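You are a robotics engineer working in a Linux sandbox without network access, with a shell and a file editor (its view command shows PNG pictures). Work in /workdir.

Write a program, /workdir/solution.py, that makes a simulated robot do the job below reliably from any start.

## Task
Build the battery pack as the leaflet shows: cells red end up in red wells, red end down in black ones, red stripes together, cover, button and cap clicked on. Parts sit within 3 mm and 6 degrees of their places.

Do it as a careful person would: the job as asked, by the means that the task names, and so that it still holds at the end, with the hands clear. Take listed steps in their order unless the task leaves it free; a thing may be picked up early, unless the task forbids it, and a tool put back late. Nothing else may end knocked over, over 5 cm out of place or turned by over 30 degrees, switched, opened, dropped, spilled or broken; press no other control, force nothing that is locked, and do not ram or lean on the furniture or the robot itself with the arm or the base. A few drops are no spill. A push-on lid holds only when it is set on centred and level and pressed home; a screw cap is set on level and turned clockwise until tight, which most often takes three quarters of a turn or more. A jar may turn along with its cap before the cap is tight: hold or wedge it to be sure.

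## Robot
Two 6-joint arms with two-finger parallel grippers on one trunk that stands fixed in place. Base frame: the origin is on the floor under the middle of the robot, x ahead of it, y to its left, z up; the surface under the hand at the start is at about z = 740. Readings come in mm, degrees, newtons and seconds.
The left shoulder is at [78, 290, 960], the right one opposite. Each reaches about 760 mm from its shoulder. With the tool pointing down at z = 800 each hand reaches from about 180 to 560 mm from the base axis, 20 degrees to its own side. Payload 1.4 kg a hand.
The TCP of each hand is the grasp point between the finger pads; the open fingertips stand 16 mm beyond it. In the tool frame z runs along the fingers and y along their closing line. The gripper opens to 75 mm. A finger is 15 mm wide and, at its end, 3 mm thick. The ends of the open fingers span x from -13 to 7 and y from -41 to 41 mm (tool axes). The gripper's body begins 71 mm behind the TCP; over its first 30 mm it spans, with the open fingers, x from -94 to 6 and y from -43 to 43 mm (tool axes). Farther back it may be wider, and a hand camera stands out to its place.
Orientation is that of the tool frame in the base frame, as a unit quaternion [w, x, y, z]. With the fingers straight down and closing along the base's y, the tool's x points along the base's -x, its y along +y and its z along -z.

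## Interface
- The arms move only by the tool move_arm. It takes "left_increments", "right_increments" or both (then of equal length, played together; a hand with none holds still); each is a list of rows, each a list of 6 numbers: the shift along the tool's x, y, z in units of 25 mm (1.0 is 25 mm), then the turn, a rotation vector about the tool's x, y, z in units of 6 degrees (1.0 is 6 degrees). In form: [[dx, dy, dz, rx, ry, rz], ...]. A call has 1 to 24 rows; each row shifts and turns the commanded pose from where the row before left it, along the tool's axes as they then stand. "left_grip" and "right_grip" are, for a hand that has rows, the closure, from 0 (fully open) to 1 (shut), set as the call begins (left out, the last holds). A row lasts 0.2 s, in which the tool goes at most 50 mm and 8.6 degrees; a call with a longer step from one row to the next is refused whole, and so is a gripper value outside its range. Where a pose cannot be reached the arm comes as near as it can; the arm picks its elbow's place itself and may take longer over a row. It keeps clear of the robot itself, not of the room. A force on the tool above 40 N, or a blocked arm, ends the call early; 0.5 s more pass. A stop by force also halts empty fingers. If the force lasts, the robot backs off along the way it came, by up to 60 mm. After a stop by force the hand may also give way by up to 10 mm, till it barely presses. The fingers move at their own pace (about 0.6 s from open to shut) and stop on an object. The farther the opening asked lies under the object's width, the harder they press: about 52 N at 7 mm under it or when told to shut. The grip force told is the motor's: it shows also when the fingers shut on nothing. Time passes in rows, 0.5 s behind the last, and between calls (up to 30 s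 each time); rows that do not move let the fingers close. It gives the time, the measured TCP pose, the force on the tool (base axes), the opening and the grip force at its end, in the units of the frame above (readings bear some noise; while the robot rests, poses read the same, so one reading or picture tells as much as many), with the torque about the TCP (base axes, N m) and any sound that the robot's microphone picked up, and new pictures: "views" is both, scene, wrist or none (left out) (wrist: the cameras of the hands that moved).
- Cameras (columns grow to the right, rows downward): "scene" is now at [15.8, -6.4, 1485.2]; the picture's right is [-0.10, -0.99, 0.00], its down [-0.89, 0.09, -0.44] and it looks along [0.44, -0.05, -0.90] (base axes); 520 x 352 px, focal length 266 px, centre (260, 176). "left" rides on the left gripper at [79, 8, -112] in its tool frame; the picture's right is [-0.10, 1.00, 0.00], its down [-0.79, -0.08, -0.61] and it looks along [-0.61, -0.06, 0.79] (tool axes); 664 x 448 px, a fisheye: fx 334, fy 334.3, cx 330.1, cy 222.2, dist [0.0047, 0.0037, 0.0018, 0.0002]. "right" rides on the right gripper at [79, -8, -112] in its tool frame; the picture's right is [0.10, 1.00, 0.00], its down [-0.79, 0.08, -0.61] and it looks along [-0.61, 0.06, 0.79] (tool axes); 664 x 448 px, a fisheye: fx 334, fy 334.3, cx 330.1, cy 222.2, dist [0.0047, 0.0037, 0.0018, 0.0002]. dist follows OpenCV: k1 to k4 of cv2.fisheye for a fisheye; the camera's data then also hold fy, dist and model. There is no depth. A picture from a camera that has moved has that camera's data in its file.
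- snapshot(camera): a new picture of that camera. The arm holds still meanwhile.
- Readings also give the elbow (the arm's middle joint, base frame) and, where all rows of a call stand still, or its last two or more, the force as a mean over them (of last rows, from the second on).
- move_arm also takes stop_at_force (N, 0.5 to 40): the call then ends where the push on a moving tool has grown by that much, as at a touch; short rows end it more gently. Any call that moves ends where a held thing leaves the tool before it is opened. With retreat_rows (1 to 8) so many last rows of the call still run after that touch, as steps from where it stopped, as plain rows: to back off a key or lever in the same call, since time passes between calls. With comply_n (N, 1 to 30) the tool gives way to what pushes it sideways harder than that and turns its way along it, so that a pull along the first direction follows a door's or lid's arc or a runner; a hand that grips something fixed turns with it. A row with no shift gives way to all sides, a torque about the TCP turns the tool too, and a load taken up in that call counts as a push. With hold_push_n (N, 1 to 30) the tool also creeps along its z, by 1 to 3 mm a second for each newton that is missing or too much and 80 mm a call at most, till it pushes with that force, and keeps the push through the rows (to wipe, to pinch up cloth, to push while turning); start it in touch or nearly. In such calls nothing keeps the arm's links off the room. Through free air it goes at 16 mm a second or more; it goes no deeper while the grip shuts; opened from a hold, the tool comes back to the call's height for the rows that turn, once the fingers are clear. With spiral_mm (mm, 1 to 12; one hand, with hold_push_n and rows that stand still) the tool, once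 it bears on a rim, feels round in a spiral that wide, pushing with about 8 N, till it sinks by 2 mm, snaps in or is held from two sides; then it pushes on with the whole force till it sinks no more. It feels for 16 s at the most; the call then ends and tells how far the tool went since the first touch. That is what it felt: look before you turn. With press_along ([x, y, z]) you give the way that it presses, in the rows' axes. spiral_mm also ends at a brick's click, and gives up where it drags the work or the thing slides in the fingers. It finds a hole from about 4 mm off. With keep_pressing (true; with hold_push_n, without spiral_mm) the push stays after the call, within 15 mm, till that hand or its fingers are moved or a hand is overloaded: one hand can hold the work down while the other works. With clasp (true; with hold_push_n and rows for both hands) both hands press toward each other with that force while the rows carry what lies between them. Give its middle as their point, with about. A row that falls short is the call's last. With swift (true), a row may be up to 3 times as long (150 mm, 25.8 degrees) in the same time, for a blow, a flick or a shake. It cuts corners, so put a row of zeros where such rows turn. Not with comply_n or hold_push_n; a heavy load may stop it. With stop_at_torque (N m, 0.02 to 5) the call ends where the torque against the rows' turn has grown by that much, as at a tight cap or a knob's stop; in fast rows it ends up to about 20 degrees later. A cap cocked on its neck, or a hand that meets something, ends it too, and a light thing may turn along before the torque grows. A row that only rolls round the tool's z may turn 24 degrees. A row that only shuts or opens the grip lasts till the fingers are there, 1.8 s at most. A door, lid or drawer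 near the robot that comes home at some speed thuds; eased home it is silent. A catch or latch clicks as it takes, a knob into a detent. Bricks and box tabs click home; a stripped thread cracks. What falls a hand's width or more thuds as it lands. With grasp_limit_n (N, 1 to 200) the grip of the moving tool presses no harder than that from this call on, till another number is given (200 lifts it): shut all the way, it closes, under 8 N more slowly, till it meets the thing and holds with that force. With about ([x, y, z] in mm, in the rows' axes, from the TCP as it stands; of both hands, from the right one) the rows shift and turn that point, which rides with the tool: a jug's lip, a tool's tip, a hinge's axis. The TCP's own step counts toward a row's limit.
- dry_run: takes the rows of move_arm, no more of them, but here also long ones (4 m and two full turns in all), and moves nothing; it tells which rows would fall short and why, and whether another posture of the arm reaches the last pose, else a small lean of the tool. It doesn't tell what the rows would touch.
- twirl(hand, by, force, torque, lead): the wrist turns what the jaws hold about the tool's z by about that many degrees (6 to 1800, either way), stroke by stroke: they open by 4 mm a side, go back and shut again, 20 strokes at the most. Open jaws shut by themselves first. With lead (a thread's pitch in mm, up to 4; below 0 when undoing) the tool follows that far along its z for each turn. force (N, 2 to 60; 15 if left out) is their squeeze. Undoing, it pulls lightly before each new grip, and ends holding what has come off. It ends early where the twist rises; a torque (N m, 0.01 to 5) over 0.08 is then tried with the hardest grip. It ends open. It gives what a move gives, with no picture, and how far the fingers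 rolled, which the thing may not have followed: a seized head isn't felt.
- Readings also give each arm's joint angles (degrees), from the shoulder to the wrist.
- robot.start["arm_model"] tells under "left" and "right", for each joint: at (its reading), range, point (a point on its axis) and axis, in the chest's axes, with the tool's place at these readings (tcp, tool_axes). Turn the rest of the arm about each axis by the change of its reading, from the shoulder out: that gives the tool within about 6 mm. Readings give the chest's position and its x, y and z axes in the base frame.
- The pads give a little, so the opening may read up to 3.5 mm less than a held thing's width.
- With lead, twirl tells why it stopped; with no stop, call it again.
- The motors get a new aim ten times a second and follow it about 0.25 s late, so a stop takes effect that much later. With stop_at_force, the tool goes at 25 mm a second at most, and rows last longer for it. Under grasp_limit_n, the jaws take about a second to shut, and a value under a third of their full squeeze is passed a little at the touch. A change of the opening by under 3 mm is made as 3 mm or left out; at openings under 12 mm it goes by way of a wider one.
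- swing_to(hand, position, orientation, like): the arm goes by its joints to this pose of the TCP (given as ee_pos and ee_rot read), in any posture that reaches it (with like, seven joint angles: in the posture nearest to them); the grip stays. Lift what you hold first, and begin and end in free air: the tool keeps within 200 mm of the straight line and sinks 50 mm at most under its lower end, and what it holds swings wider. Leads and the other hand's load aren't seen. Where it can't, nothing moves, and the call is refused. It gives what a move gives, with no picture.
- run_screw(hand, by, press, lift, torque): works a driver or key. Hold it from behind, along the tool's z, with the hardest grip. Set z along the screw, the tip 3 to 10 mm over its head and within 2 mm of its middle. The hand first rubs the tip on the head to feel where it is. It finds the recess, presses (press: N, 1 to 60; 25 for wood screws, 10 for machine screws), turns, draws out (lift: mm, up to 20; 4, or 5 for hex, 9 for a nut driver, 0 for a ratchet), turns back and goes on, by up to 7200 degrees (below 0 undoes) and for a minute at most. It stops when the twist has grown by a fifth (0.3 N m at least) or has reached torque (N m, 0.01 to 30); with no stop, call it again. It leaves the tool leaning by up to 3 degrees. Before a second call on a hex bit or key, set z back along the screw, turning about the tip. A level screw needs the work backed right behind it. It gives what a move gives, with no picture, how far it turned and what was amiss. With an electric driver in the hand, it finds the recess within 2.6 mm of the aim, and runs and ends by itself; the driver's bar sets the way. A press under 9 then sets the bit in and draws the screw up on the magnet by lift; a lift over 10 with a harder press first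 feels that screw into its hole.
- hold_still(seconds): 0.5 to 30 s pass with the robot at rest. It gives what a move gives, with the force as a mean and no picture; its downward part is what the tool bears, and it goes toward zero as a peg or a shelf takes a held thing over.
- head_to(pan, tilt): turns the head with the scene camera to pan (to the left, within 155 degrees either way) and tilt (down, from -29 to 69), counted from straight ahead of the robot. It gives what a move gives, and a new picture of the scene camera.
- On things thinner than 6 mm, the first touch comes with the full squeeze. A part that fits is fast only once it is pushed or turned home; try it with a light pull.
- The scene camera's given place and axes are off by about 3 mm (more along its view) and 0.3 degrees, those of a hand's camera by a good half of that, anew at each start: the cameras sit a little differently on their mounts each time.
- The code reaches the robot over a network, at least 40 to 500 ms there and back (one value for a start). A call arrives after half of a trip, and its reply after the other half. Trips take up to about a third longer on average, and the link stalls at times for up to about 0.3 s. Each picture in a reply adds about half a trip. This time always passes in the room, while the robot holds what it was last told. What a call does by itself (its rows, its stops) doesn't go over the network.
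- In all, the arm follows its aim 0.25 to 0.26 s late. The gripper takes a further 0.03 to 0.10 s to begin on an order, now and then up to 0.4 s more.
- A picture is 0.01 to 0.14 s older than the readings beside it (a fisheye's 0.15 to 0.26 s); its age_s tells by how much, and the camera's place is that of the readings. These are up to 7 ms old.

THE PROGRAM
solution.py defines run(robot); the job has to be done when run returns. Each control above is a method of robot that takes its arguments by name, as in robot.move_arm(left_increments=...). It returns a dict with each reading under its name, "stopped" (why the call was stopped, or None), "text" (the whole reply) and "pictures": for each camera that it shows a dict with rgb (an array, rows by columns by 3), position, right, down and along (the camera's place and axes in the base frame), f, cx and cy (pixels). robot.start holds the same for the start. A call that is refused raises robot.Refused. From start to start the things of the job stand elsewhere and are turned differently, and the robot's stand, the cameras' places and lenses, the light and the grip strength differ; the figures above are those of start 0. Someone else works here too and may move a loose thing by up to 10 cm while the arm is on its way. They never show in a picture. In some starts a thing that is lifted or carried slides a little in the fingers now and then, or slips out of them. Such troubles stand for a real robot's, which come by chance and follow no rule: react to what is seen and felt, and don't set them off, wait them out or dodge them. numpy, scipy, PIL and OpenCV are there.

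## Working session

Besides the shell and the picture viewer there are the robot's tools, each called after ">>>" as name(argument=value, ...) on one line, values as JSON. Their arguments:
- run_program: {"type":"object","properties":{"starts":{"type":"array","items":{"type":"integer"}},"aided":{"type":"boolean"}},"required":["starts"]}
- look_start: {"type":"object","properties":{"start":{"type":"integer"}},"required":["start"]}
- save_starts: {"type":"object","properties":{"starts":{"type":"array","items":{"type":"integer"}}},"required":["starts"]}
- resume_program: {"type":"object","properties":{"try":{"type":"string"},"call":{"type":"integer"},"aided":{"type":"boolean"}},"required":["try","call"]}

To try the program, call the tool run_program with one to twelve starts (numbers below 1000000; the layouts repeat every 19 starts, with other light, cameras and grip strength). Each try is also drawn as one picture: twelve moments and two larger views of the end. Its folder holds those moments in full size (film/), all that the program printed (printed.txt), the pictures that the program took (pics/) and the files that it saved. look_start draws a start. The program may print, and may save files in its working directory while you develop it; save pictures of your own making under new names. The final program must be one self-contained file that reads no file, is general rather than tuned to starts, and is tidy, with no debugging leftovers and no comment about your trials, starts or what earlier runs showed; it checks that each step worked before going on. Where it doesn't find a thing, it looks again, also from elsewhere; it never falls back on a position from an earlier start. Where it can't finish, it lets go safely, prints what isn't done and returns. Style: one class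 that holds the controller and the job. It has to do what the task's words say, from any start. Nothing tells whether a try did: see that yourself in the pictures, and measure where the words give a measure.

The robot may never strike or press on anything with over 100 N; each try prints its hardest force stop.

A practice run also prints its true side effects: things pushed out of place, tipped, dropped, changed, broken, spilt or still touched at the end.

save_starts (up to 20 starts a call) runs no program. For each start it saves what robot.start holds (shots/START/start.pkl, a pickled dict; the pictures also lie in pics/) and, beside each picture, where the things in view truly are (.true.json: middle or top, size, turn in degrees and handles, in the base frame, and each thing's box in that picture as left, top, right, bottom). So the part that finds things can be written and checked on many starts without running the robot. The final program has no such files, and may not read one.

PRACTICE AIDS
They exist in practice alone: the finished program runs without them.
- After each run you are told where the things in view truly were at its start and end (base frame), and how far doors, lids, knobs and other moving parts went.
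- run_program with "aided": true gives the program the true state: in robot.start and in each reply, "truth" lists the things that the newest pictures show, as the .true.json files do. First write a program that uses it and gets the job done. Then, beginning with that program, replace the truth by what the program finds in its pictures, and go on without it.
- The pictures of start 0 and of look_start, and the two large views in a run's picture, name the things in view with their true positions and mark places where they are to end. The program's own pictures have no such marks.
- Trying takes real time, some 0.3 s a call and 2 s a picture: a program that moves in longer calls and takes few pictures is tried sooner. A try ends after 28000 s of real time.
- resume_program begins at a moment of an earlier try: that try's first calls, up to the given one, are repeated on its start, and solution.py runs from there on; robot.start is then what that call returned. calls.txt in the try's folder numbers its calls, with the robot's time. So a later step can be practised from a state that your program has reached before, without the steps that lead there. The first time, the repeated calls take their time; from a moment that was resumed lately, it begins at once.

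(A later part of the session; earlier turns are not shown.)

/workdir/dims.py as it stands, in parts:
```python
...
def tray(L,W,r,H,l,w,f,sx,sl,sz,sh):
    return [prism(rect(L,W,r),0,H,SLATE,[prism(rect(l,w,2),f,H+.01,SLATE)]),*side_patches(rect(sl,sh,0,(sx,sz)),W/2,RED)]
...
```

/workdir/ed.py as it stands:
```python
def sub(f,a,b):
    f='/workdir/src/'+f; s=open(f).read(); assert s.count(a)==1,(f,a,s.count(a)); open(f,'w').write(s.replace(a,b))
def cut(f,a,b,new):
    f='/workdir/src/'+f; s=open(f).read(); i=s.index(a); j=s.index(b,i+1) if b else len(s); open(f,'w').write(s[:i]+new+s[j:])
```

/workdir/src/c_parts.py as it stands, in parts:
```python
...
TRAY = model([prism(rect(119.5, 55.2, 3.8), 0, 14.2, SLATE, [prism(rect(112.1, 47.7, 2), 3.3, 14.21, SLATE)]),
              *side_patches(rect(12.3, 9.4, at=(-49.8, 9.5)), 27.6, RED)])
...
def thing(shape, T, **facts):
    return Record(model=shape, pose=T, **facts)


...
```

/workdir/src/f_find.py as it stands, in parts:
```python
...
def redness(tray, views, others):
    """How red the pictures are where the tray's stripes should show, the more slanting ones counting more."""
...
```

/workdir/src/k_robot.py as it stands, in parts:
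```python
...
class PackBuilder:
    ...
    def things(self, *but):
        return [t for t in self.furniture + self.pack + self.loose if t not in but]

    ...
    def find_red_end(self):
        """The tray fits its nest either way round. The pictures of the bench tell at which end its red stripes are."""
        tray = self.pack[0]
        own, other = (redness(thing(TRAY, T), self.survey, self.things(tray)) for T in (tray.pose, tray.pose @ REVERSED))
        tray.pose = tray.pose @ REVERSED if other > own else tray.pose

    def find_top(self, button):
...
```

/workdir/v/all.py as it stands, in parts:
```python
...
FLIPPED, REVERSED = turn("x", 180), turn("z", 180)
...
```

```bash
cd /workdir && ./build.sh && awk 'length>120{print FILENAME": "FNR}' src/*.py; python - <<'EOF'
import ast,re,collections
s=open('/workdir/solution.py').read(); t=ast.parse(s)
names=set()
for n in ast.walk(t):
    if isinstance(n,(ast.FunctionDef,ast.ClassDef)): names.add(n.name)
for n in t.body:
    if isinstance(n,ast.Assign):
        for x in ast.walk(n):
            if isinstance(x,ast.Name) and isinstance(x.ctx,ast.Store): names.add(x.id)
c=collections.Counter(re.findall(r'\w+',s))
print([n for n in names if c[n]<2])
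EOF
cat src/a_geom.py src/e_arm.py
```

```text
2092 solution.py
src/k_robot.py: 349
[]
"""Builds the battery pack of the leaflet with two arms and their hand cameras.

Every part is a small solid model. Pictures are matched to these models by colour and by edges, which gives
the true pose of the hand, of the part to take, of the part in the fingers and of the pack built so far.
A planner picks the hand, the grasp and any stops on the way for a new grip; after each placing a picture
tells whether the part sits. Lengths are in mm, angles in degrees, poses are 4 x 4 matrices in the base frame.
"""
import cv2
import numpy as np
from scipy.spatial import ConvexHull
from scipy.spatial.transform import Rotation


class Record:
    """A bundle of named values."""

    def __init__(self, **values):
        vars(self).update(values)


# ---------------------------------------------------------------- poses (single, or arrays of them)

UP = np.array([0.0, 0.0, 1.0])


def pose(position=(0, 0, 0), rotation=np.eye(3)):
    T = np.zeros(np.broadcast_shapes(np.shape(position)[:-1], np.shape(rotation)[:-2]) + (4, 4))
    T[..., :3, :3], T[..., :3, 3], T[..., 3, 3] = rotation, position, 1
    return T


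def shift(x=0.0, y=0.0, z=0.0):
    return pose(np.stack(np.broadcast_arrays(x, y, z), -1))


def turn(axis, angle):
    i, j = {"x": (1, 2), "y": (2, 0), "z": (0, 1)}[axis]
    T = pose(np.zeros(np.shape(angle) + (3,)))
    T[..., i, i] = T[..., j, j] = np.cos(np.radians(angle))
    T[..., j, i] = np.sin(np.radians(angle))
    T[..., i, j] = -T[..., j, i]
    return T


def inv(T):
    back = np.swapaxes(T[..., :3, :3], -1, -2)
    return pose(-(back @ T[..., :3, 3:])[..., 0], back)


def apply(T, points):
    points = np.asarray(points, float)
    return points @ np.swapaxes(T[..., :3, :3], -1, -2) + (T[..., None, :3, 3] if points.ndim > 1 else T[..., :3, 3])


def length(v):
    return np.linalg.norm(v, axis=-1)


def unit(v):
    return v / (length(v)[..., None] + 1e-12)


def angle_between(a, b):
    return np.degrees(np.arccos(np.clip((unit(a) * unit(b)).sum(-1), -1, 1)))


def heading(v):
    return np.degrees(np.arctan2(v[..., 1], v[..., 0]))


def moved(T, twist):
    """T shifted by a twist's first three numbers and turned about its own origin by the rest, in base axes."""
    twist = np.asarray(twist, float)
    turned = Rotation.from_rotvec(np.radians(twist[..., 3:])).as_matrix() @ T[..., :3, :3]
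    return pose(T[..., :3, 3] + twist[..., :3], turned)


def twist_between(A, B):
    """The twist that takes pose A to pose B."""
    turned = Rotation.from_matrix(B[..., :3, :3] @ np.swapaxes(A[..., :3, :3], -1, -2)).as_rotvec()
    return np.concatenate([B[..., :3, 3] - A[..., :3, 3], np.degrees(turned)], -1)


def line_between(A, B, step, turn_step=6.0):
    """Poses from just after A to B, evenly spaced."""
    twist = twist_between(A, B)
    count = int(np.ceil(max(length(twist[:3]) / step, length(twist[3:]) / turn_step, 1e-6)))
    return moved(A, np.outer(np.arange(1, count + 1) / count, twist))


def spread(*sigmas, axes=np.eye(4), lever=(0, 0, 0)):
    """The covariance of a twist whose sigmas are given along the axes of a pose, felt at the end of a lever."""
    both = np.kron(np.eye(2), axes[:3, :3])
    both[:3, 3:] = np.radians(np.cross(axes[:3, :3].T, lever).T)
    return both @ np.diag(np.square(np.array(sigmas, float))) @ both.T


# ---------------------------------------------------------------- the arms

HANDS = ("left", "right")
SIDE = {"left": 1, "right": -1}
JOINT_RANGE = np.array([[-148, 173], [-88, 118], [24, 175], [-88, 88], [2, 178], [-118, 118]], float)
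STIFFNESS = np.array([80.0, 80, 80, 10, 10, 10])  # N m for each radian by which a joint trails its command
FRICTION = np.array([0.17, 0.42, 0.3, 0.3, 0.18, 0.22])  # degrees by which a moving joint trails
LINK_LOADS = ((1.3, (0, 0, 132)), (1.0, (-30, 0, 122)), (0.45, (0, 0, 37)), (0.35, (0, 0, 25)), (0.7, (9, 0, 76)))
SHOULDER, UPPER_ARM, FOREARM, WRIST, TOOL_OFFSET = (60, 300, 960), 264, (-60, 0, 245), 74, (44, 0, 166)
POINTING_DOWN = turn("y", 180)

# What a calibration holds: a twist of the shoulder, joint offsets, the sag of joints 2 to 5 for each N m,
# and a twist of the tool; with the values and the sigmas that are assumed before anything is measured.
UNCALIBRATED = np.r_[0, 0, -4, 0, -1, 0, np.zeros(6), 0.1, 0.1, 0.5, 0.5, np.zeros(6)]
CALIBRATION_SIGMA = np.r_[10, 5, 5, 0.5, 0.8, 0.1, [1.6] * 6, 0.08, 0.08, 0.4, 0.4, [0.6] * 3, [0.15] * 3]


def joint_frames(hand, q):
    """The frames of the six joints and of the tool."""
    s, q = SIDE[hand], np.moveaxis(np.asarray(q, float), -1, 0)
    links = (pose(np.multiply(SHOULDER, (1, s, 1))) @ turn("z", -s * q[0]), shift(20) @ turn("y", q[1]),
             shift(z=UPPER_ARM) @ turn("y", q[2]), pose(FOREARM) @ turn("y", q[3]),
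             shift(z=WRIST) @ turn("x", -s * (q[4] - 90)), turn("z", -s * q[5]), pose(TOOL_OFFSET))
    frames = [links[0]]
    for link in links[1:]:
        frames.append(frames[-1] @ link)
    return frames


def tool_at(hand, q):
    return joint_frames(hand, q)[-1]


def joints_for(hand, T):
    """The joint angles that put the tool at T; beyond the reach the elbow's angle falls out of its range."""
    s, R = SIDE[hand], T[..., :3, :3]
    w = T[..., :3, 3] - R @ TOOL_OFFSET - np.multiply(SHOULDER, (1, s, 1))
    swivel = heading(w)
    M = turn("z", -swivel)[..., :3, :3] @ R
    pitch = np.arctan2(M[..., 0, 2], M[..., 2, 2]) % (2 * np.pi)
    r, z = length(w[..., :2]) - 20 - WRIST * np.sin(pitch), w[..., 2] - WRIST * np.cos(pitch)
    fore = np.hypot(FOREARM[0], FOREARM[2])
    bend = np.arccos(np.clip((r * r + z * z - UPPER_ARM ** 2 - fore ** 2) / (2 * UPPER_ARM * fore), -1, 1))
    lift = np.arctan2(r, z) - np.arctan2(fore * np.sin(bend), UPPER_ARM + fore * np.cos(bend))
    elbow = bend + np.arctan2(-FOREARM[0], FOREARM[2])
    return np.degrees(np.stack([np.radians(-s * swivel), lift, elbow, pitch - lift - elbow,
                                np.pi / 2 + s * np.arcsin(np.clip(M[..., 1, 2], -1, 1)),
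                                -s * np.arctan2(M[..., 1, 0], M[..., 1, 1])], -1))


def range_left(q):
    return np.minimum(q - JOINT_RANGE[:, 0], JOINT_RANGE[:, 1] - q).min(-1)


def torques(hand, frames, point, force, joints=6):
    """What a force at a point asks of the first so many joints."""
    axes = zip((2, 1, 1, 1, 0, 2), (-SIDE[hand], 1, 1, 1, -SIDE[hand], -SIDE[hand]))
    return np.stack([(j < joints) * sign * (np.cross(point - F[..., :3, 3], force) * F[..., :3, axis]).sum(-1) / 1000
                     for j, (F, (axis, sign)) in enumerate(zip(frames, axes))], -1)


def joint_error(hand, calibration, true_q):
    frames = joint_frames(hand, true_q)
    load = sum(torques(hand, frames, apply(frames[j], centre), -9.81 * mass * UP, j + 1)
               for j, (mass, centre) in enumerate(LINK_LOADS, 1))
    return calibration[6:12] + np.r_[0, calibration[12:16], 0] * load


def shoulder_error(hand, calibration):
    shoulder = pose(np.multiply(SHOULDER, (1, SIDE[hand], 1)))
    return moved(shoulder, calibration[:6]) @ inv(shoulder)


def true_tool(hand, calibration, q):
    """Where the tool truly is when the joints read q."""
    true_q = q + joint_error(hand, calibration, q + joint_error(hand, calibration, q))
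    return shoulder_error(hand, calibration) @ tool_at(hand, true_q) @ moved(np.eye(4), calibration[16:])


def readings_for(hand, calibration, T):
    """What the joints read when the tool truly is at T."""
    true_q = joints_for(hand, inv(shoulder_error(hand, calibration)) @ T @ inv(moved(np.eye(4), calibration[16:])))
    return true_q - joint_error(hand, calibration, true_q)


def calibrate(hand, calibration, sightings, mount):
    """Fits a calibration to the camera poses that pictures gave. Returns it and its covariance."""
    prior = np.diag(CALIBRATION_SIGMA ** -2.0)
    q, seen, weight = (np.array([getattr(s, name) for s in sightings]) for name in ("q", "camera", "weight"))
    for _ in range(2):
        here = true_tool(hand, calibration, q) @ mount
        J, miss = camera_motion(hand, calibration, q, mount), twist_between(here, seen)
        surprise = np.einsum("ni,nij,nj->n", miss, weight, miss)
        distrust = np.maximum(1, surprise / max(20, 3 * np.median(surprise)))
        weighted = np.swapaxes(J, 1, 2) @ weight / distrust[:, None, None]
        cov = np.linalg.inv(prior + (weighted @ J).sum(0))
        pull = np.einsum("nij,nj->i", weighted, miss) + prior @ (UNCALIBRATED - calibration)
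        calibration = calibration + cov @ pull
    return calibration, cov


def camera_motion(hand, calibration, q, mount):
    """How the camera's pose changes with each number of the calibration."""
    here = true_tool(hand, calibration, q) @ mount
    return np.stack([twist_between(here, true_tool(hand, calibration + 0.01 * e, q) @ mount) / 0.01
                     for e in np.eye(len(calibration))], -1)
```

```bash
cd /workdir && cat src/h_plan.py
```

```text
# ---------------------------------------------------------------- ways to hold the parts

TIP = FINGER_SECTIONS[0][0]
FRONT_CORNER = shift(-FINGER_SECTIONS[0][1], 0, -TIP)  # the tool, seen from the fingertips' corner on the camera's side
LEANS = range(-45, 46, 15)
BACK_OFF = 50  # the fingers come and go in a straight line from this far back
THIN, SKEWS = 3, np.array([0, 16, -16, 32, -32])  # the jaws may meet a thin wall askew: it turns as they shut


def grip(T, width, cost, gap):
    """A grasp; held is the tool's pose in the part. One that rests with `up` on top is met otherwise, and rocks."""
    return Record(held=T, met=T, rocked=T, up=np.zeros(3), width=width, opening=min(width + gap, 75), cost=cost)


def pinches(site, width, bite, leans=LEANS, cost=0.0, gap=14):
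    """Grasps that close along the site's y and come down its z, or lean; the tips end `bite` below the site."""
    grasps = []
    for lean in leans:
        beyond = (bite - 6 * abs(np.sin(np.radians(lean)))) / np.cos(np.radians(lean)) if abs(lean) < 40 else bite - 2.5
        grasps += [grip(site @ turn("y", lean) @ POINTING_DOWN @ turn("z", flip) @ shift(z=beyond - TIP),
                        width, cost + (lean / 30) ** 2, gap) for flip in (0, 180)]
    return grasps


def all_round(middle, long, width, high, bite, cost=1.0):
    """Grasps across the width of a box, at its sides and its corners."""
    grasps = []
    for quarter, (a, b) in enumerate([(long, high), (high, long)] * 2):
        x, z, side = max(a / 2 - bite, 0), max(b / 2 - bite, 0), middle @ turn("y", 90 * quarter)
        grasps += pinches(side @ shift(z=z), width, bite, (-30, 0, 30), cost)
        grasps += pinches(side @ shift(x, 0, z) @ turn("y", 45), width, bite / 1.4, (-10, 0, 10), cost + 1)
    return grasps


def all_ways(middle, size, bite):
    """Grasps of a box across each of its widths that the jaws can span."""
    axes = ((turn("z", 90), (1, 0, 2)), (np.eye(4), (0, 1, 2)), (turn("x", 90), (0, 2, 1)))
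    return [grasp for frame, order in axes if size[order[1]] < 62
            for grasp in all_round(middle @ frame, *np.take(size, order), bite)]


def edge_pinches(long, width, thick, cost, frame=np.eye(4)):
    """Grasps of a plate that lies upside down: across its width, from its middle to either end."""
    ends = [frame @ turn("z", side) @ shift(long / 2 - inset, 0, thick / 2) @ turn("y", 180 - lean) for side in (0, 180)
            for lean, inset in ((0, long / 2), (15, long / 3), (15, 7), (35, 6), (52, 5), (68, 5), (85, 6))]
    return [grasp for end in ends for grasp in pinches(end, width, 3, (0,), cost)]


def rocking_pinches(rim, width, bite, leans, heel, cost):
    """Slanting pinches of a level wall at its rim. As the jaws shut, the part rocks up on its heel."""
    grasps = []
    for slant in (15, 30):
        span = (width + bite * np.sin(np.radians(slant))) / np.cos(np.radians(slant))
        for grasp in pinches(rim @ shift(z=-bite / 2), width, bite / 2, leans, cost + slant / 30, span - width + 11):
            local, grasp.up = inv(rim) @ grasp.held @ shift(3.5), rim[:3, 1]
            grasp.met = rim @ shift(y=-width / 2) @ turn("x", -slant) @ shift(y=span / 2) @ local
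            grasp.held = rim @ local @ shift(z=0.1 * slant)
            grasp.rocked = rim @ pose(heel) @ turn("x", -slant) @ inv(rim @ pose(heel)) @ grasp.held
            grasps += [grasp] * int(local[2, 0] < 0.01)
    return grasps


def lying_cover_grasps():
    """On its side the cover is too wide for the jaws. They take a wall at the open end, or the window's rim."""
    grasps = []
    for side in (np.eye(4), turn("z", 180)):
        ends = [(x, 2, 26, 1, *spot) for x in (59, -59) for spot in ((20, -14, 11.7), (30, -5, 15), (45, 5, 18))]
        ends += [(-42.75 * side[0, 0], 34.5, 16, -1, *spot) for spot in ((25, -7, 75.5), (35, -5, 70.5), (45, 0, 68))]
        for x, width, gap, inward, lean, y, z in ends:
            corner = side @ shift(x, y, z) @ turn("x", 90 - inward * lean) @ turn("z", 90 * inward)
            grasps.append(grip(corner @ FRONT_CORNER, width, 1.5, gap))
        window, open_end = side @ shift(-11 * side[0, 0], 21.5, 81), side @ shift(0, 27.5, 0) @ turn("y", 180)
        grasps += rocking_pinches(window, 14, 8, (-30, -15, 0, 15, 30), (0, -50, -81), 1)
        grasps += rocking_pinches(open_end, 2, 14, (-40, -20, 0, 20, 40), (0, -56, -81), 2)
    return grasps


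def well_pinches():
    """Grasps of the cradle with one finger in a well, as deep as it fits, and the other outside an end or a side."""
    grasps, in_well = [], shift(0, 12, 21)
    for lean, depth, ahead, cost in ((0, 4.2, 7.9, 20), (10, 6, 6.6, 5), (20, 6.6, 5, 4), (30, 6.6, 3.4, 5)):
        fingers = shift(-ahead, 0, 24.6 - depth) @ turn("y", -lean) @ POINTING_DOWN @ FRONT_CORNER
        grasps += [grip(shift(31.3, y) @ turn("z", side) @ fingers, 49.7, cost, 11)
                   for y in (-PITCH / 2, PITCH / 2) for side in (-90, 90)]
        for side in (0, 180):
            for slant in (0, 10, 20):
                grasp = grip(shift(y=20) @ turn("z", side) @ fingers, 9, cost + 1 + slant / 4, 7 + slant / 5)
                grasp.up, grasp.met = UP, in_well @ turn("x", -slant) @ inv(in_well) @ grasp.held
                grasp.rocked = grasp.met
                grasps.append(grasp)
    return grasps


def describe(part, name, symmetry, grasps, usual=(), odd=(), tipping=(), lookalikes=()):
    """Adds what the finder and the planner know of a part.

    It rests upright, in the usual other ways, or in odd ones; let go in a tipping pose, it falls upright.
    The lookalikes are the poses, in its own frame, in which it may be mistaken to lie.
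    """
    part.name, part.grasps, part.turns = name, grasps, turn("z", np.arange(symmetry) * 360 / symmetry)
    part.rests, part.odd_rests, part.tipping = [np.eye(4), *usual], list(odd), list(tipping)
    part.lookalikes = [np.eye(4), *lookalikes]
    part.skews = SKEWS[:1 + 4 * any(grasp.width < THIN for grasp in grasps)]


FLIPPED, REVERSED = turn("x", 180), turn("z", 180)
SIDES, ENDS = turn("x", np.array([90, -90])), turn("y", np.array([90, -90]))
describe(CRADLE, "cradle", 2, [g for x in (0, -21.5, 21.5) for g in pinches(shift(x, 0, 19.5), 48, 5, cost=abs(x) / 40)]
         + well_pinches() + all_ways(shift(z=12.3), (112, 48, 24.6), 6), odd=(FLIPPED, SIDES[0], ENDS[0]),
         lookalikes=shift(np.array([-PITCH, PITCH])))
describe(CELL, "cell", 24,
         [g for end in (shift(z=59.5), shift(z=5.5) @ FLIPPED) for g in pinches(end, 18, 5.5, range(0, 31, 15))]
         + [g for end in (shift(z=57), shift(z=8) @ FLIPPED) for g in pinches(end, 18, 4.5, (45, 55))]
         + pinches(shift(z=32.5) @ ENDS[0], 18, 4.5, (-30, -15, 0, 15, 30), 1)
         + pinches(shift(z=32.5) @ SIDES[0], 65, 4.5, (0,), 3), usual=(FLIPPED, SIDES[0]),
         lookalikes=[shift(z=65) @ FLIPPED])
describe(CARRIER, "contact carrier", 1, [g for x in (0, 22) for g in pinches(shift(x, 0, 6.5), 47.6, 4, cost=x / 40)]
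         + [g for x, y in PINS for s in (1, -1) for a in range(0, 180, 30)
            for g in pinches(shift(x, s * y, 20.5) @ turn("z", a), 5.2, 5, (-30, 0, 30), 5)]
         + all_round(shift(z=5.3), 112, 47.6, 10.7, 4.5), odd=(FLIPPED, *SIDES, *ENDS), lookalikes=[REVERSED])
for bar, bar_name, on_end in ((NARROW_BAR, "narrow bus bar", 95.7), (WIDE_BAR, "wide bus bar", 135)):
    describe(bar, bar_name, 2, pinches(shift(z=8), 1.2, 4.5) + edge_pinches(*np.ptp(bar.corners, axis=0)[:2], 0.6, 12)
             + edge_pinches(*np.ptp(bar.corners, axis=0)[1::-1], 0.6, 12, turn("z", 90)),
             odd=(turn("x", 147), turn("y", on_end)),
             tipping=[turn(axis, angle) for axis in "xy" for angle in (35, 50, 62)],
             lookalikes=[turn("z", 90)] * (bar is WIDE_BAR))
describe(CIRCUIT, "circuit board", 1,
         [g for a in (0, 90) for g in pinches(shift(-11, 0, 11.5) @ turn("z", a), 25.3, 5.5)]
         + edge_pinches(111.8, 48.9, 1.2, 12), odd=(FLIPPED, turn("y", 164)),
         tipping=turn("y", np.array([-70, -55, 55, 70])), lookalikes=[REVERSED])
describe(COVER, "cover", 1,
         [g for x in (0, -25, 25) for g in pinches(shift(x, 0, 68), 57, 10, cost=abs(x) / 40, gap=18)]
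         + all_round(shift(z=40.5), 120, 57, 81, 13) + lying_cover_grasps(), usual=SIDES, odd=(FLIPPED, *ENDS),
         lookalikes=[REVERSED, shift(z=81) @ FLIPPED])
describe(BUTTON, "button", 2, pinches(shift(z=11.5), 23.9, 4) + pinches(shift(z=11.5) @ turn("z", 90), 16.1, 4)
         + all_ways(shift(z=7.7), (16.1, 23.9, 15.5), 4), odd=(SIDES[0], ENDS[0]))
describe(CAP, "cap", 4, pinches(shift(z=9), 34, 3.7) + all_ways(shift(z=6.3), (34, 34, 12.7), 4), odd=(SIDES[0],))


def seat(part, base, x=0.0, y=0.0, z=0.0, rise=15.0, drop=0.0, aside=0.0, press=None, flipped=False,
         tolerance=(2.5, 2.5, 4.5)):
    """A part's place in the pack and what it sits on.

    The seat's mouth lies `rise` above that place, and the part is let go `drop` above it. It comes down to the
    mouth `aside` along the pack, clear of the posts. A part that clicks on is pressed at the point `press`.
    The tolerance (sideways, in height, in angle) is how far off it may seem in a picture and yet sit.
    """
    return Record(part=part, base=base, place=shift(x, y, z + 65 * flipped) @ turn("x", 180 * flipped), rise=rise,
                  drop=drop, aside=aside, press=press, tolerance=tolerance)


TRAY_SEAT = seat(TRAY, None)
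SEATS = [seat(CRADLE, TRAY, z=2.9, rise=11.3),
         *(seat(CELL, CRADLE, x, y, 4.8, rise=22.7, drop=13, flipped=not red, tolerance=(6, 3, 11))
           for x, y, red in WELLS),
         seat(CARRIER, CRADLE, z=61.6, rise=8.2),
         *(seat(bar, CARRIER, x, z=72.3, rise=2.6, aside=aside)
           for bar, (x, _), aside in zip((NARROW_BAR, WIDE_BAR, WIDE_BAR), POCKETS, (-4, 4, -4))),
         seat(CIRCUIT, CARRIER, z=86.3, rise=4),
         seat(COVER, TRAY, z=15.2, rise=76, press=(14, 0, 81)),
         seat(BUTTON, COVER, 42.4, z=97.2, rise=5, press=(0, 0, 15.5)),
         seat(CAP, COVER, -11, z=96.7, rise=10, press=(0, 0, 12.7))]


# ---------------------------------------------------------------- choosing hands, grasps and stops

STOP_COST, TIP_COST = 7.0, 25.0
SNUG = 8.0  # how far the jaws open beyond a part where room is scarce
LIFT, HOVER = 25.0, 14.0  # how far a part is lifted from its rest, and held over the mouth of its seat


def free_spots(bench, things, radius, count=12):
    """Well spread places on the board with most room round them."""
    half = np.divide(BOARD_SIZE, 2) - 0.75 * radius - 8
    grid = np.stack(np.meshgrid(np.arange(-half[0], half[0], 12), np.arange(-half[1], half[1], 12)), -1).reshape(-1, 2)
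    points = apply(bench, np.c_[grid + BOARD_MIDDLE, np.zeros(len(grid))])
    others = [t for t in things if t.model not in FLOORS]
    room = distance_to(points + 10 * UP, others, radius + 60) - radius
    room -= np.maximum(0, abs(points[:, 1]) - 250) / 4 + abs(points[:, 0] - 370) / 30
    spots = []
    while len(spots) < count and room.max() > -0.3 * radius - 5:
        spots.append(points[room.argmax()])
        room[length(points - spots[-1]) < 60] = -np.inf
    return spots


def resting_places(shape, spots):
    """The ways to set a part down at some spots, how unwelcome each is, and whether the part tips upright there."""
    places, costs, tips = [], [], []
    for k, rest in enumerate(shape.rests + shape.odd_rests + shape.tipping):
        corners = apply(rest, shape.corners)
        low, size = corners.min(0), np.ptp(corners, axis=0)
        upright = abs(rest[2, 2]) > 0.99
        cost = 0.5 * size[2] / size[:2].min() + 2 * (k >= len(shape.rests)) + 6 * (shape is CELL and not upright)
        for yaw in range(0, 360 // len(shape.turns) if upright else 360, 20):
            places += [pose(spot) @ turn("z", yaw) @ pose(-low - size * (0.5, 0.5, 0)) @ rest for spot in spots]
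            costs += [cost] * len(spots)
            tips += [k >= len(shape.rests + shape.odd_rests)] * len(spots)
    return np.reshape(places, (-1, 4, 4)), np.array(costs), np.array(tips, bool)


def posture_cost(hand, calibration, tools, opening, rise):
    """How awkward it is to come to tool poses in a straight line, and to rise from them; infinite out of reach."""
    stages = np.stack([tools, tools @ shift(z=-BACK_OFF), pose(np.multiply.outer(rise, UP)) @ tools])
    q = joints_for(hand, inv(shoulder_error(hand, calibration)) @ stages) - calibration[6:12]
    left, room = range_left(q).min(0), np.full(len(tools), -np.inf)
    fine, openings = left > 3, np.broadcast_to(opening, len(tools))
    room[fine] = body_room(hand, readings_for(hand, calibration, stages[:, fine]), openings[fine]).min(0)
    stretched = 12 * np.exp((27 - q[..., 2].min(0)) / 5)
    cost = 3 * np.exp(-left / 5) + stretched + ((q[0, :, 4] - 90) / 45) ** 2 + (q[0, :, 5] / 110) ** 2
    return np.where(room > -5, cost + 8 * np.exp(-room.clip(-5) / 6), np.inf)


def crowding_cost(tools, opening, things, least):
    """How near the open hand comes to things on its straight way to tool poses; infinite where it would touch."""
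    floor = [t for t in things if t.model in FLOORS]
    stages, cloud = tools[:, None] @ shift(z=-np.array([0, 15, BACK_OFF])), hand_cloud(opening)
    room = clearance(stages, cloud, [t for t in things if t.model not in (*FLOORS, TRUNK)], 14).min(1)
    floor_room = clearance(tools, cloud, floor, 14)
    blind = clearance(tools, SIGHT_LINE, [t for t in things if t.model is TRUNK], 14) < 0
    cost = 8 * np.exp(-(room - least) / 3) + 2 * np.exp(-floor_room / 2) + 4 * blind
    return np.where((room > least) & (floor_room > 0), cost, np.inf)


def barred_cost(hand, tools, barred):
    """Tool poses near those that have failed are shunned."""
    return 6.0 * sum(1.0 * (length(twist_between(tools, tool) / [15, 15, 15, 12, 12, 12]) < 1)
                     for name, tool in barred if name == hand and len(tools)) ** 2


def askew(tools, skew):
    """Tool poses turned about the upright line through the fingertips."""
    tips = tools @ shift(z=TIP - 3)
    return moved(tips, np.multiply.outer(skew, np.eye(6)[5])) @ shift(z=3 - TIP)


def stages(grasp, rest, skew=0):
    """The tool's poses at a resting part, with the jaws open and with them shut."""
    rocks = rest[2, :3] @ grasp.up > 0.7
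    return askew(rest @ np.array([grasp.met, grasp.rocked] if rocks else [grasp.held] * 2), skew)


def plan_moves(part, goal, things, bench, calibrations, barred, lift=LIFT, cramped=False):
    """The cheapest chain of moves that brings a loose part to its seat, or None.

    Each move names a hand, a grasp and the part's pose as it is taken and as it is let go; between two moves the
    part rests on the board. Costs for each place (0 the start, 1 the seat, then the stops), way round, hand and
    grasp are spread by value iteration, and the room at a place is only checked once a chain uses it. barred lists
    tool poses that have failed. A cramped part is taken with as little room as the fingers have at a seat.
    """
    shape, grasps = part.model, part.model.grasps
    held, met, up, own, openings = (np.array([getattr(g, name) for g in grasps])
                                    for name in ("held", "met", "up", "cost", "opening"))
    thin = np.array([g.width < THIN and g.met is g.held for g in grasps])
    turns, skews = np.tile(shape.turns, (len(shape.skews), 1, 1)), shape.skews.repeat(len(shape.turns))
    stops, stop_costs, tips = resting_places(shape, free_spots(bench, things, np.hypot(*shape.high[:2])))
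    start = part.pose @ turn("z", (shape is CELL) * heading(part.pose[2]))
    places = np.vstack([[start, goal.pose], stops])
    rises = np.r_[lift, goal.rise + HOVER, np.full(len(stops), LIFT)]
    costs = np.full((len(places), len(turns), 2, len(grasps)), np.inf)
    outline = np.array([[apply(T, hand_cloud(g.opening)[OUTLINE, :3]) for g, T in zip(grasps, some)]
                        for some in (held, met)])
    checked = np.zeros((len(places), len(grasps)), bool)

    def tools_at(place, way, grasp):
        rests = places[place] @ turns[way]
        rocks = ((rests[:, 2, :3] * up[grasp]).sum(-1) > 0.7) & (place != 1)
        return askew(rests @ np.where(rocks[:, None, None], met[grasp], held[grasp]), skews[way])

    def weigh(some):
        ups = (places[some, None] @ turns)[..., 2, :]
        heights = np.einsum("ptc,kgnc->kptgn", ups[..., :3], outline) - hand_cloud(0)[OUTLINE, 3]
        lowest = heights.min(-1).max(0) + ups[..., 3:]
        place, way, grasp = np.nonzero((lowest > bench[2, 3] - BOARD_HEIGHT * (some < 2)[:, None, None])
                                       & ((skews == 0)[:, None] | (some == 0)[:, None, None] & thin))
        tools = tools_at(some[place], way, grasp)
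        for h, hand in enumerate(HANDS):
            cost = posture_cost(hand, calibrations[hand], tools, openings[grasp], rises[some[place]])
            cost += own[grasp] / 2 + abs(skews[way]) / 8 + barred_cost(hand, tools, barred)
            costs[some[place], way, h, grasp] = cost

    def leeway(place, grasp):
        snug = place == 1 or place == 0 and cramped and grasp.met is grasp.held
        return (grasp.width + SNUG, -1.5) if snug else (grasp.opening, 1.5)

    def check(place, grasp):
        ways, checked[place, grasp] = np.flatnonzero(np.isfinite(costs[place, :, :, grasp]).any(1)), True
        if len(ways):
            tools = tools_at(place, ways, grasp)
            opening, least = leeway(place, grasps[grasp])
            poses = tools @ inv(held[grasp]) if place == 0 else places[place]
            room = clearance(poses, part_cloud(shape, np.eye(4)), [t for t in things if t.model not in FLOORS])
            touches = room < (10 if place > 1 else np.where(skews[ways] == 0, -np.inf, 3))
            crowding = crowding_cost(tools, opening, things, least)
            costs[place, ways, :, grasp] += np.where(touches, np.inf, crowding)[:, None]

    def cheapest():
        best, chains = costs.min(1), []
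        to_go = np.r_[np.inf, 0, np.where(tips & (start[2, 2] < 0.3), TIP_COST + stop_costs, np.inf)]
        for _ in range(4):
            holding = best + to_go[:, None, None]
            taking = (best + holding.min(0)).reshape(len(places), -1)
            chains.append((holding.argmin(0), taking.argmin(1), taking[0].min()))
            to_go = np.r_[np.inf, np.inf, np.where(tips, np.inf, taking[2:].min(1) + STOP_COST + stop_costs)]
        count = int(np.argmin([total for _, _, total in chains]))
        place, chain = 0, []
        for target, choice, _ in chains[count::-1]:
            h, grasp = divmod(choice[place], len(grasps))
            chain.append((place, target[h, grasp], h, grasp))
            place = target[h, grasp]
        return chain, chains[count][2]

    weigh(np.arange(2))
    with_stops = False
    while True:
        chain, total = cheapest()
        fresh = {(place, grasp) for *ends, _, grasp in chain for place in ends if not checked[place, grasp]}
        if np.isfinite(total) and fresh:
            for entry in fresh:
                check(*entry)
        elif total > STOP_COST + 3 and len(stops) and not with_stops:
            with_stops = True
            for some in np.array_split(np.arange(2, len(places)), 1 + costs.size // 30000):
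                weigh(some)
        else:
            break
    moves = []
    for first, last, h, grasp in chain if np.isfinite(total) else ():
        taken, left = costs[[first, last], :, h, grasp].argmin(1)
        moves.append(Record(hand=HANDS[h], grasp=grasps[grasp], seats=last == 1, cost=total, skew=skews[taken],
                            opening=leeway(first, grasps[grasp])[0], lift=rises[first],
                            taken=places[first] @ turns[taken], left=places[last] @ turns[left]))
    return moves or None


def plan_touch(point, things, calibrations, barred):
    """The hand, its tool's pose and the cost of bringing the shut fingertips down on a point."""
    yaw, lean, slant = (a.ravel() for a in np.meshgrid(np.arange(0, 360, 30), (0, 15, 30, 45), (0, -20, 20)))
    tools = pose(point) @ turn("z", yaw) @ turn("x", slant) @ turn("y", -lean) @ POINTING_DOWN @ shift(3) @ FRONT_CORNER
    costs = ((lean - 15) / 20) ** 2 + (slant / 15) ** 2 + crowding_cost(tools, 0, things, 1.5)
    costs = costs + [posture_cost(hand, calibrations[hand], tools, 0, np.full(len(tools), LIFT))
                     + barred_cost(hand, tools, barred) for hand in HANDS]
    h, k = np.unravel_index(costs.argmin(), costs.shape)
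    return Record(hand=HANDS[h], tool=tools[k], cost=costs[h, k])
```

```bash
cd /workdir && python - <<'EOF'
from ed import *
sub('k_robot.py','''        tray = self.pack[0]
        own, other = (redness(thing(TRAY, T), self.survey, self.things(tray)) for T in (tray.pose, tray.pose @ REVERSED))
        tray.pose = tray.pose @ REVERSED if other > own else tray.pose
''','''        tray = self.pack[0]
        tray.pose = max((tray.pose, tray.pose @ REVERSED),
                        key=lambda T: redness(thing(TRAY, T), self.survey, self.things(tray)))
''')
EOF
awk 'length>120{print FILENAME": "FNR}' src/*.py; rm -rf src_v7; cp -r src src_v7; ./build.sh dev/log.py dev/full.py
```

```text
2209 solution.py
```

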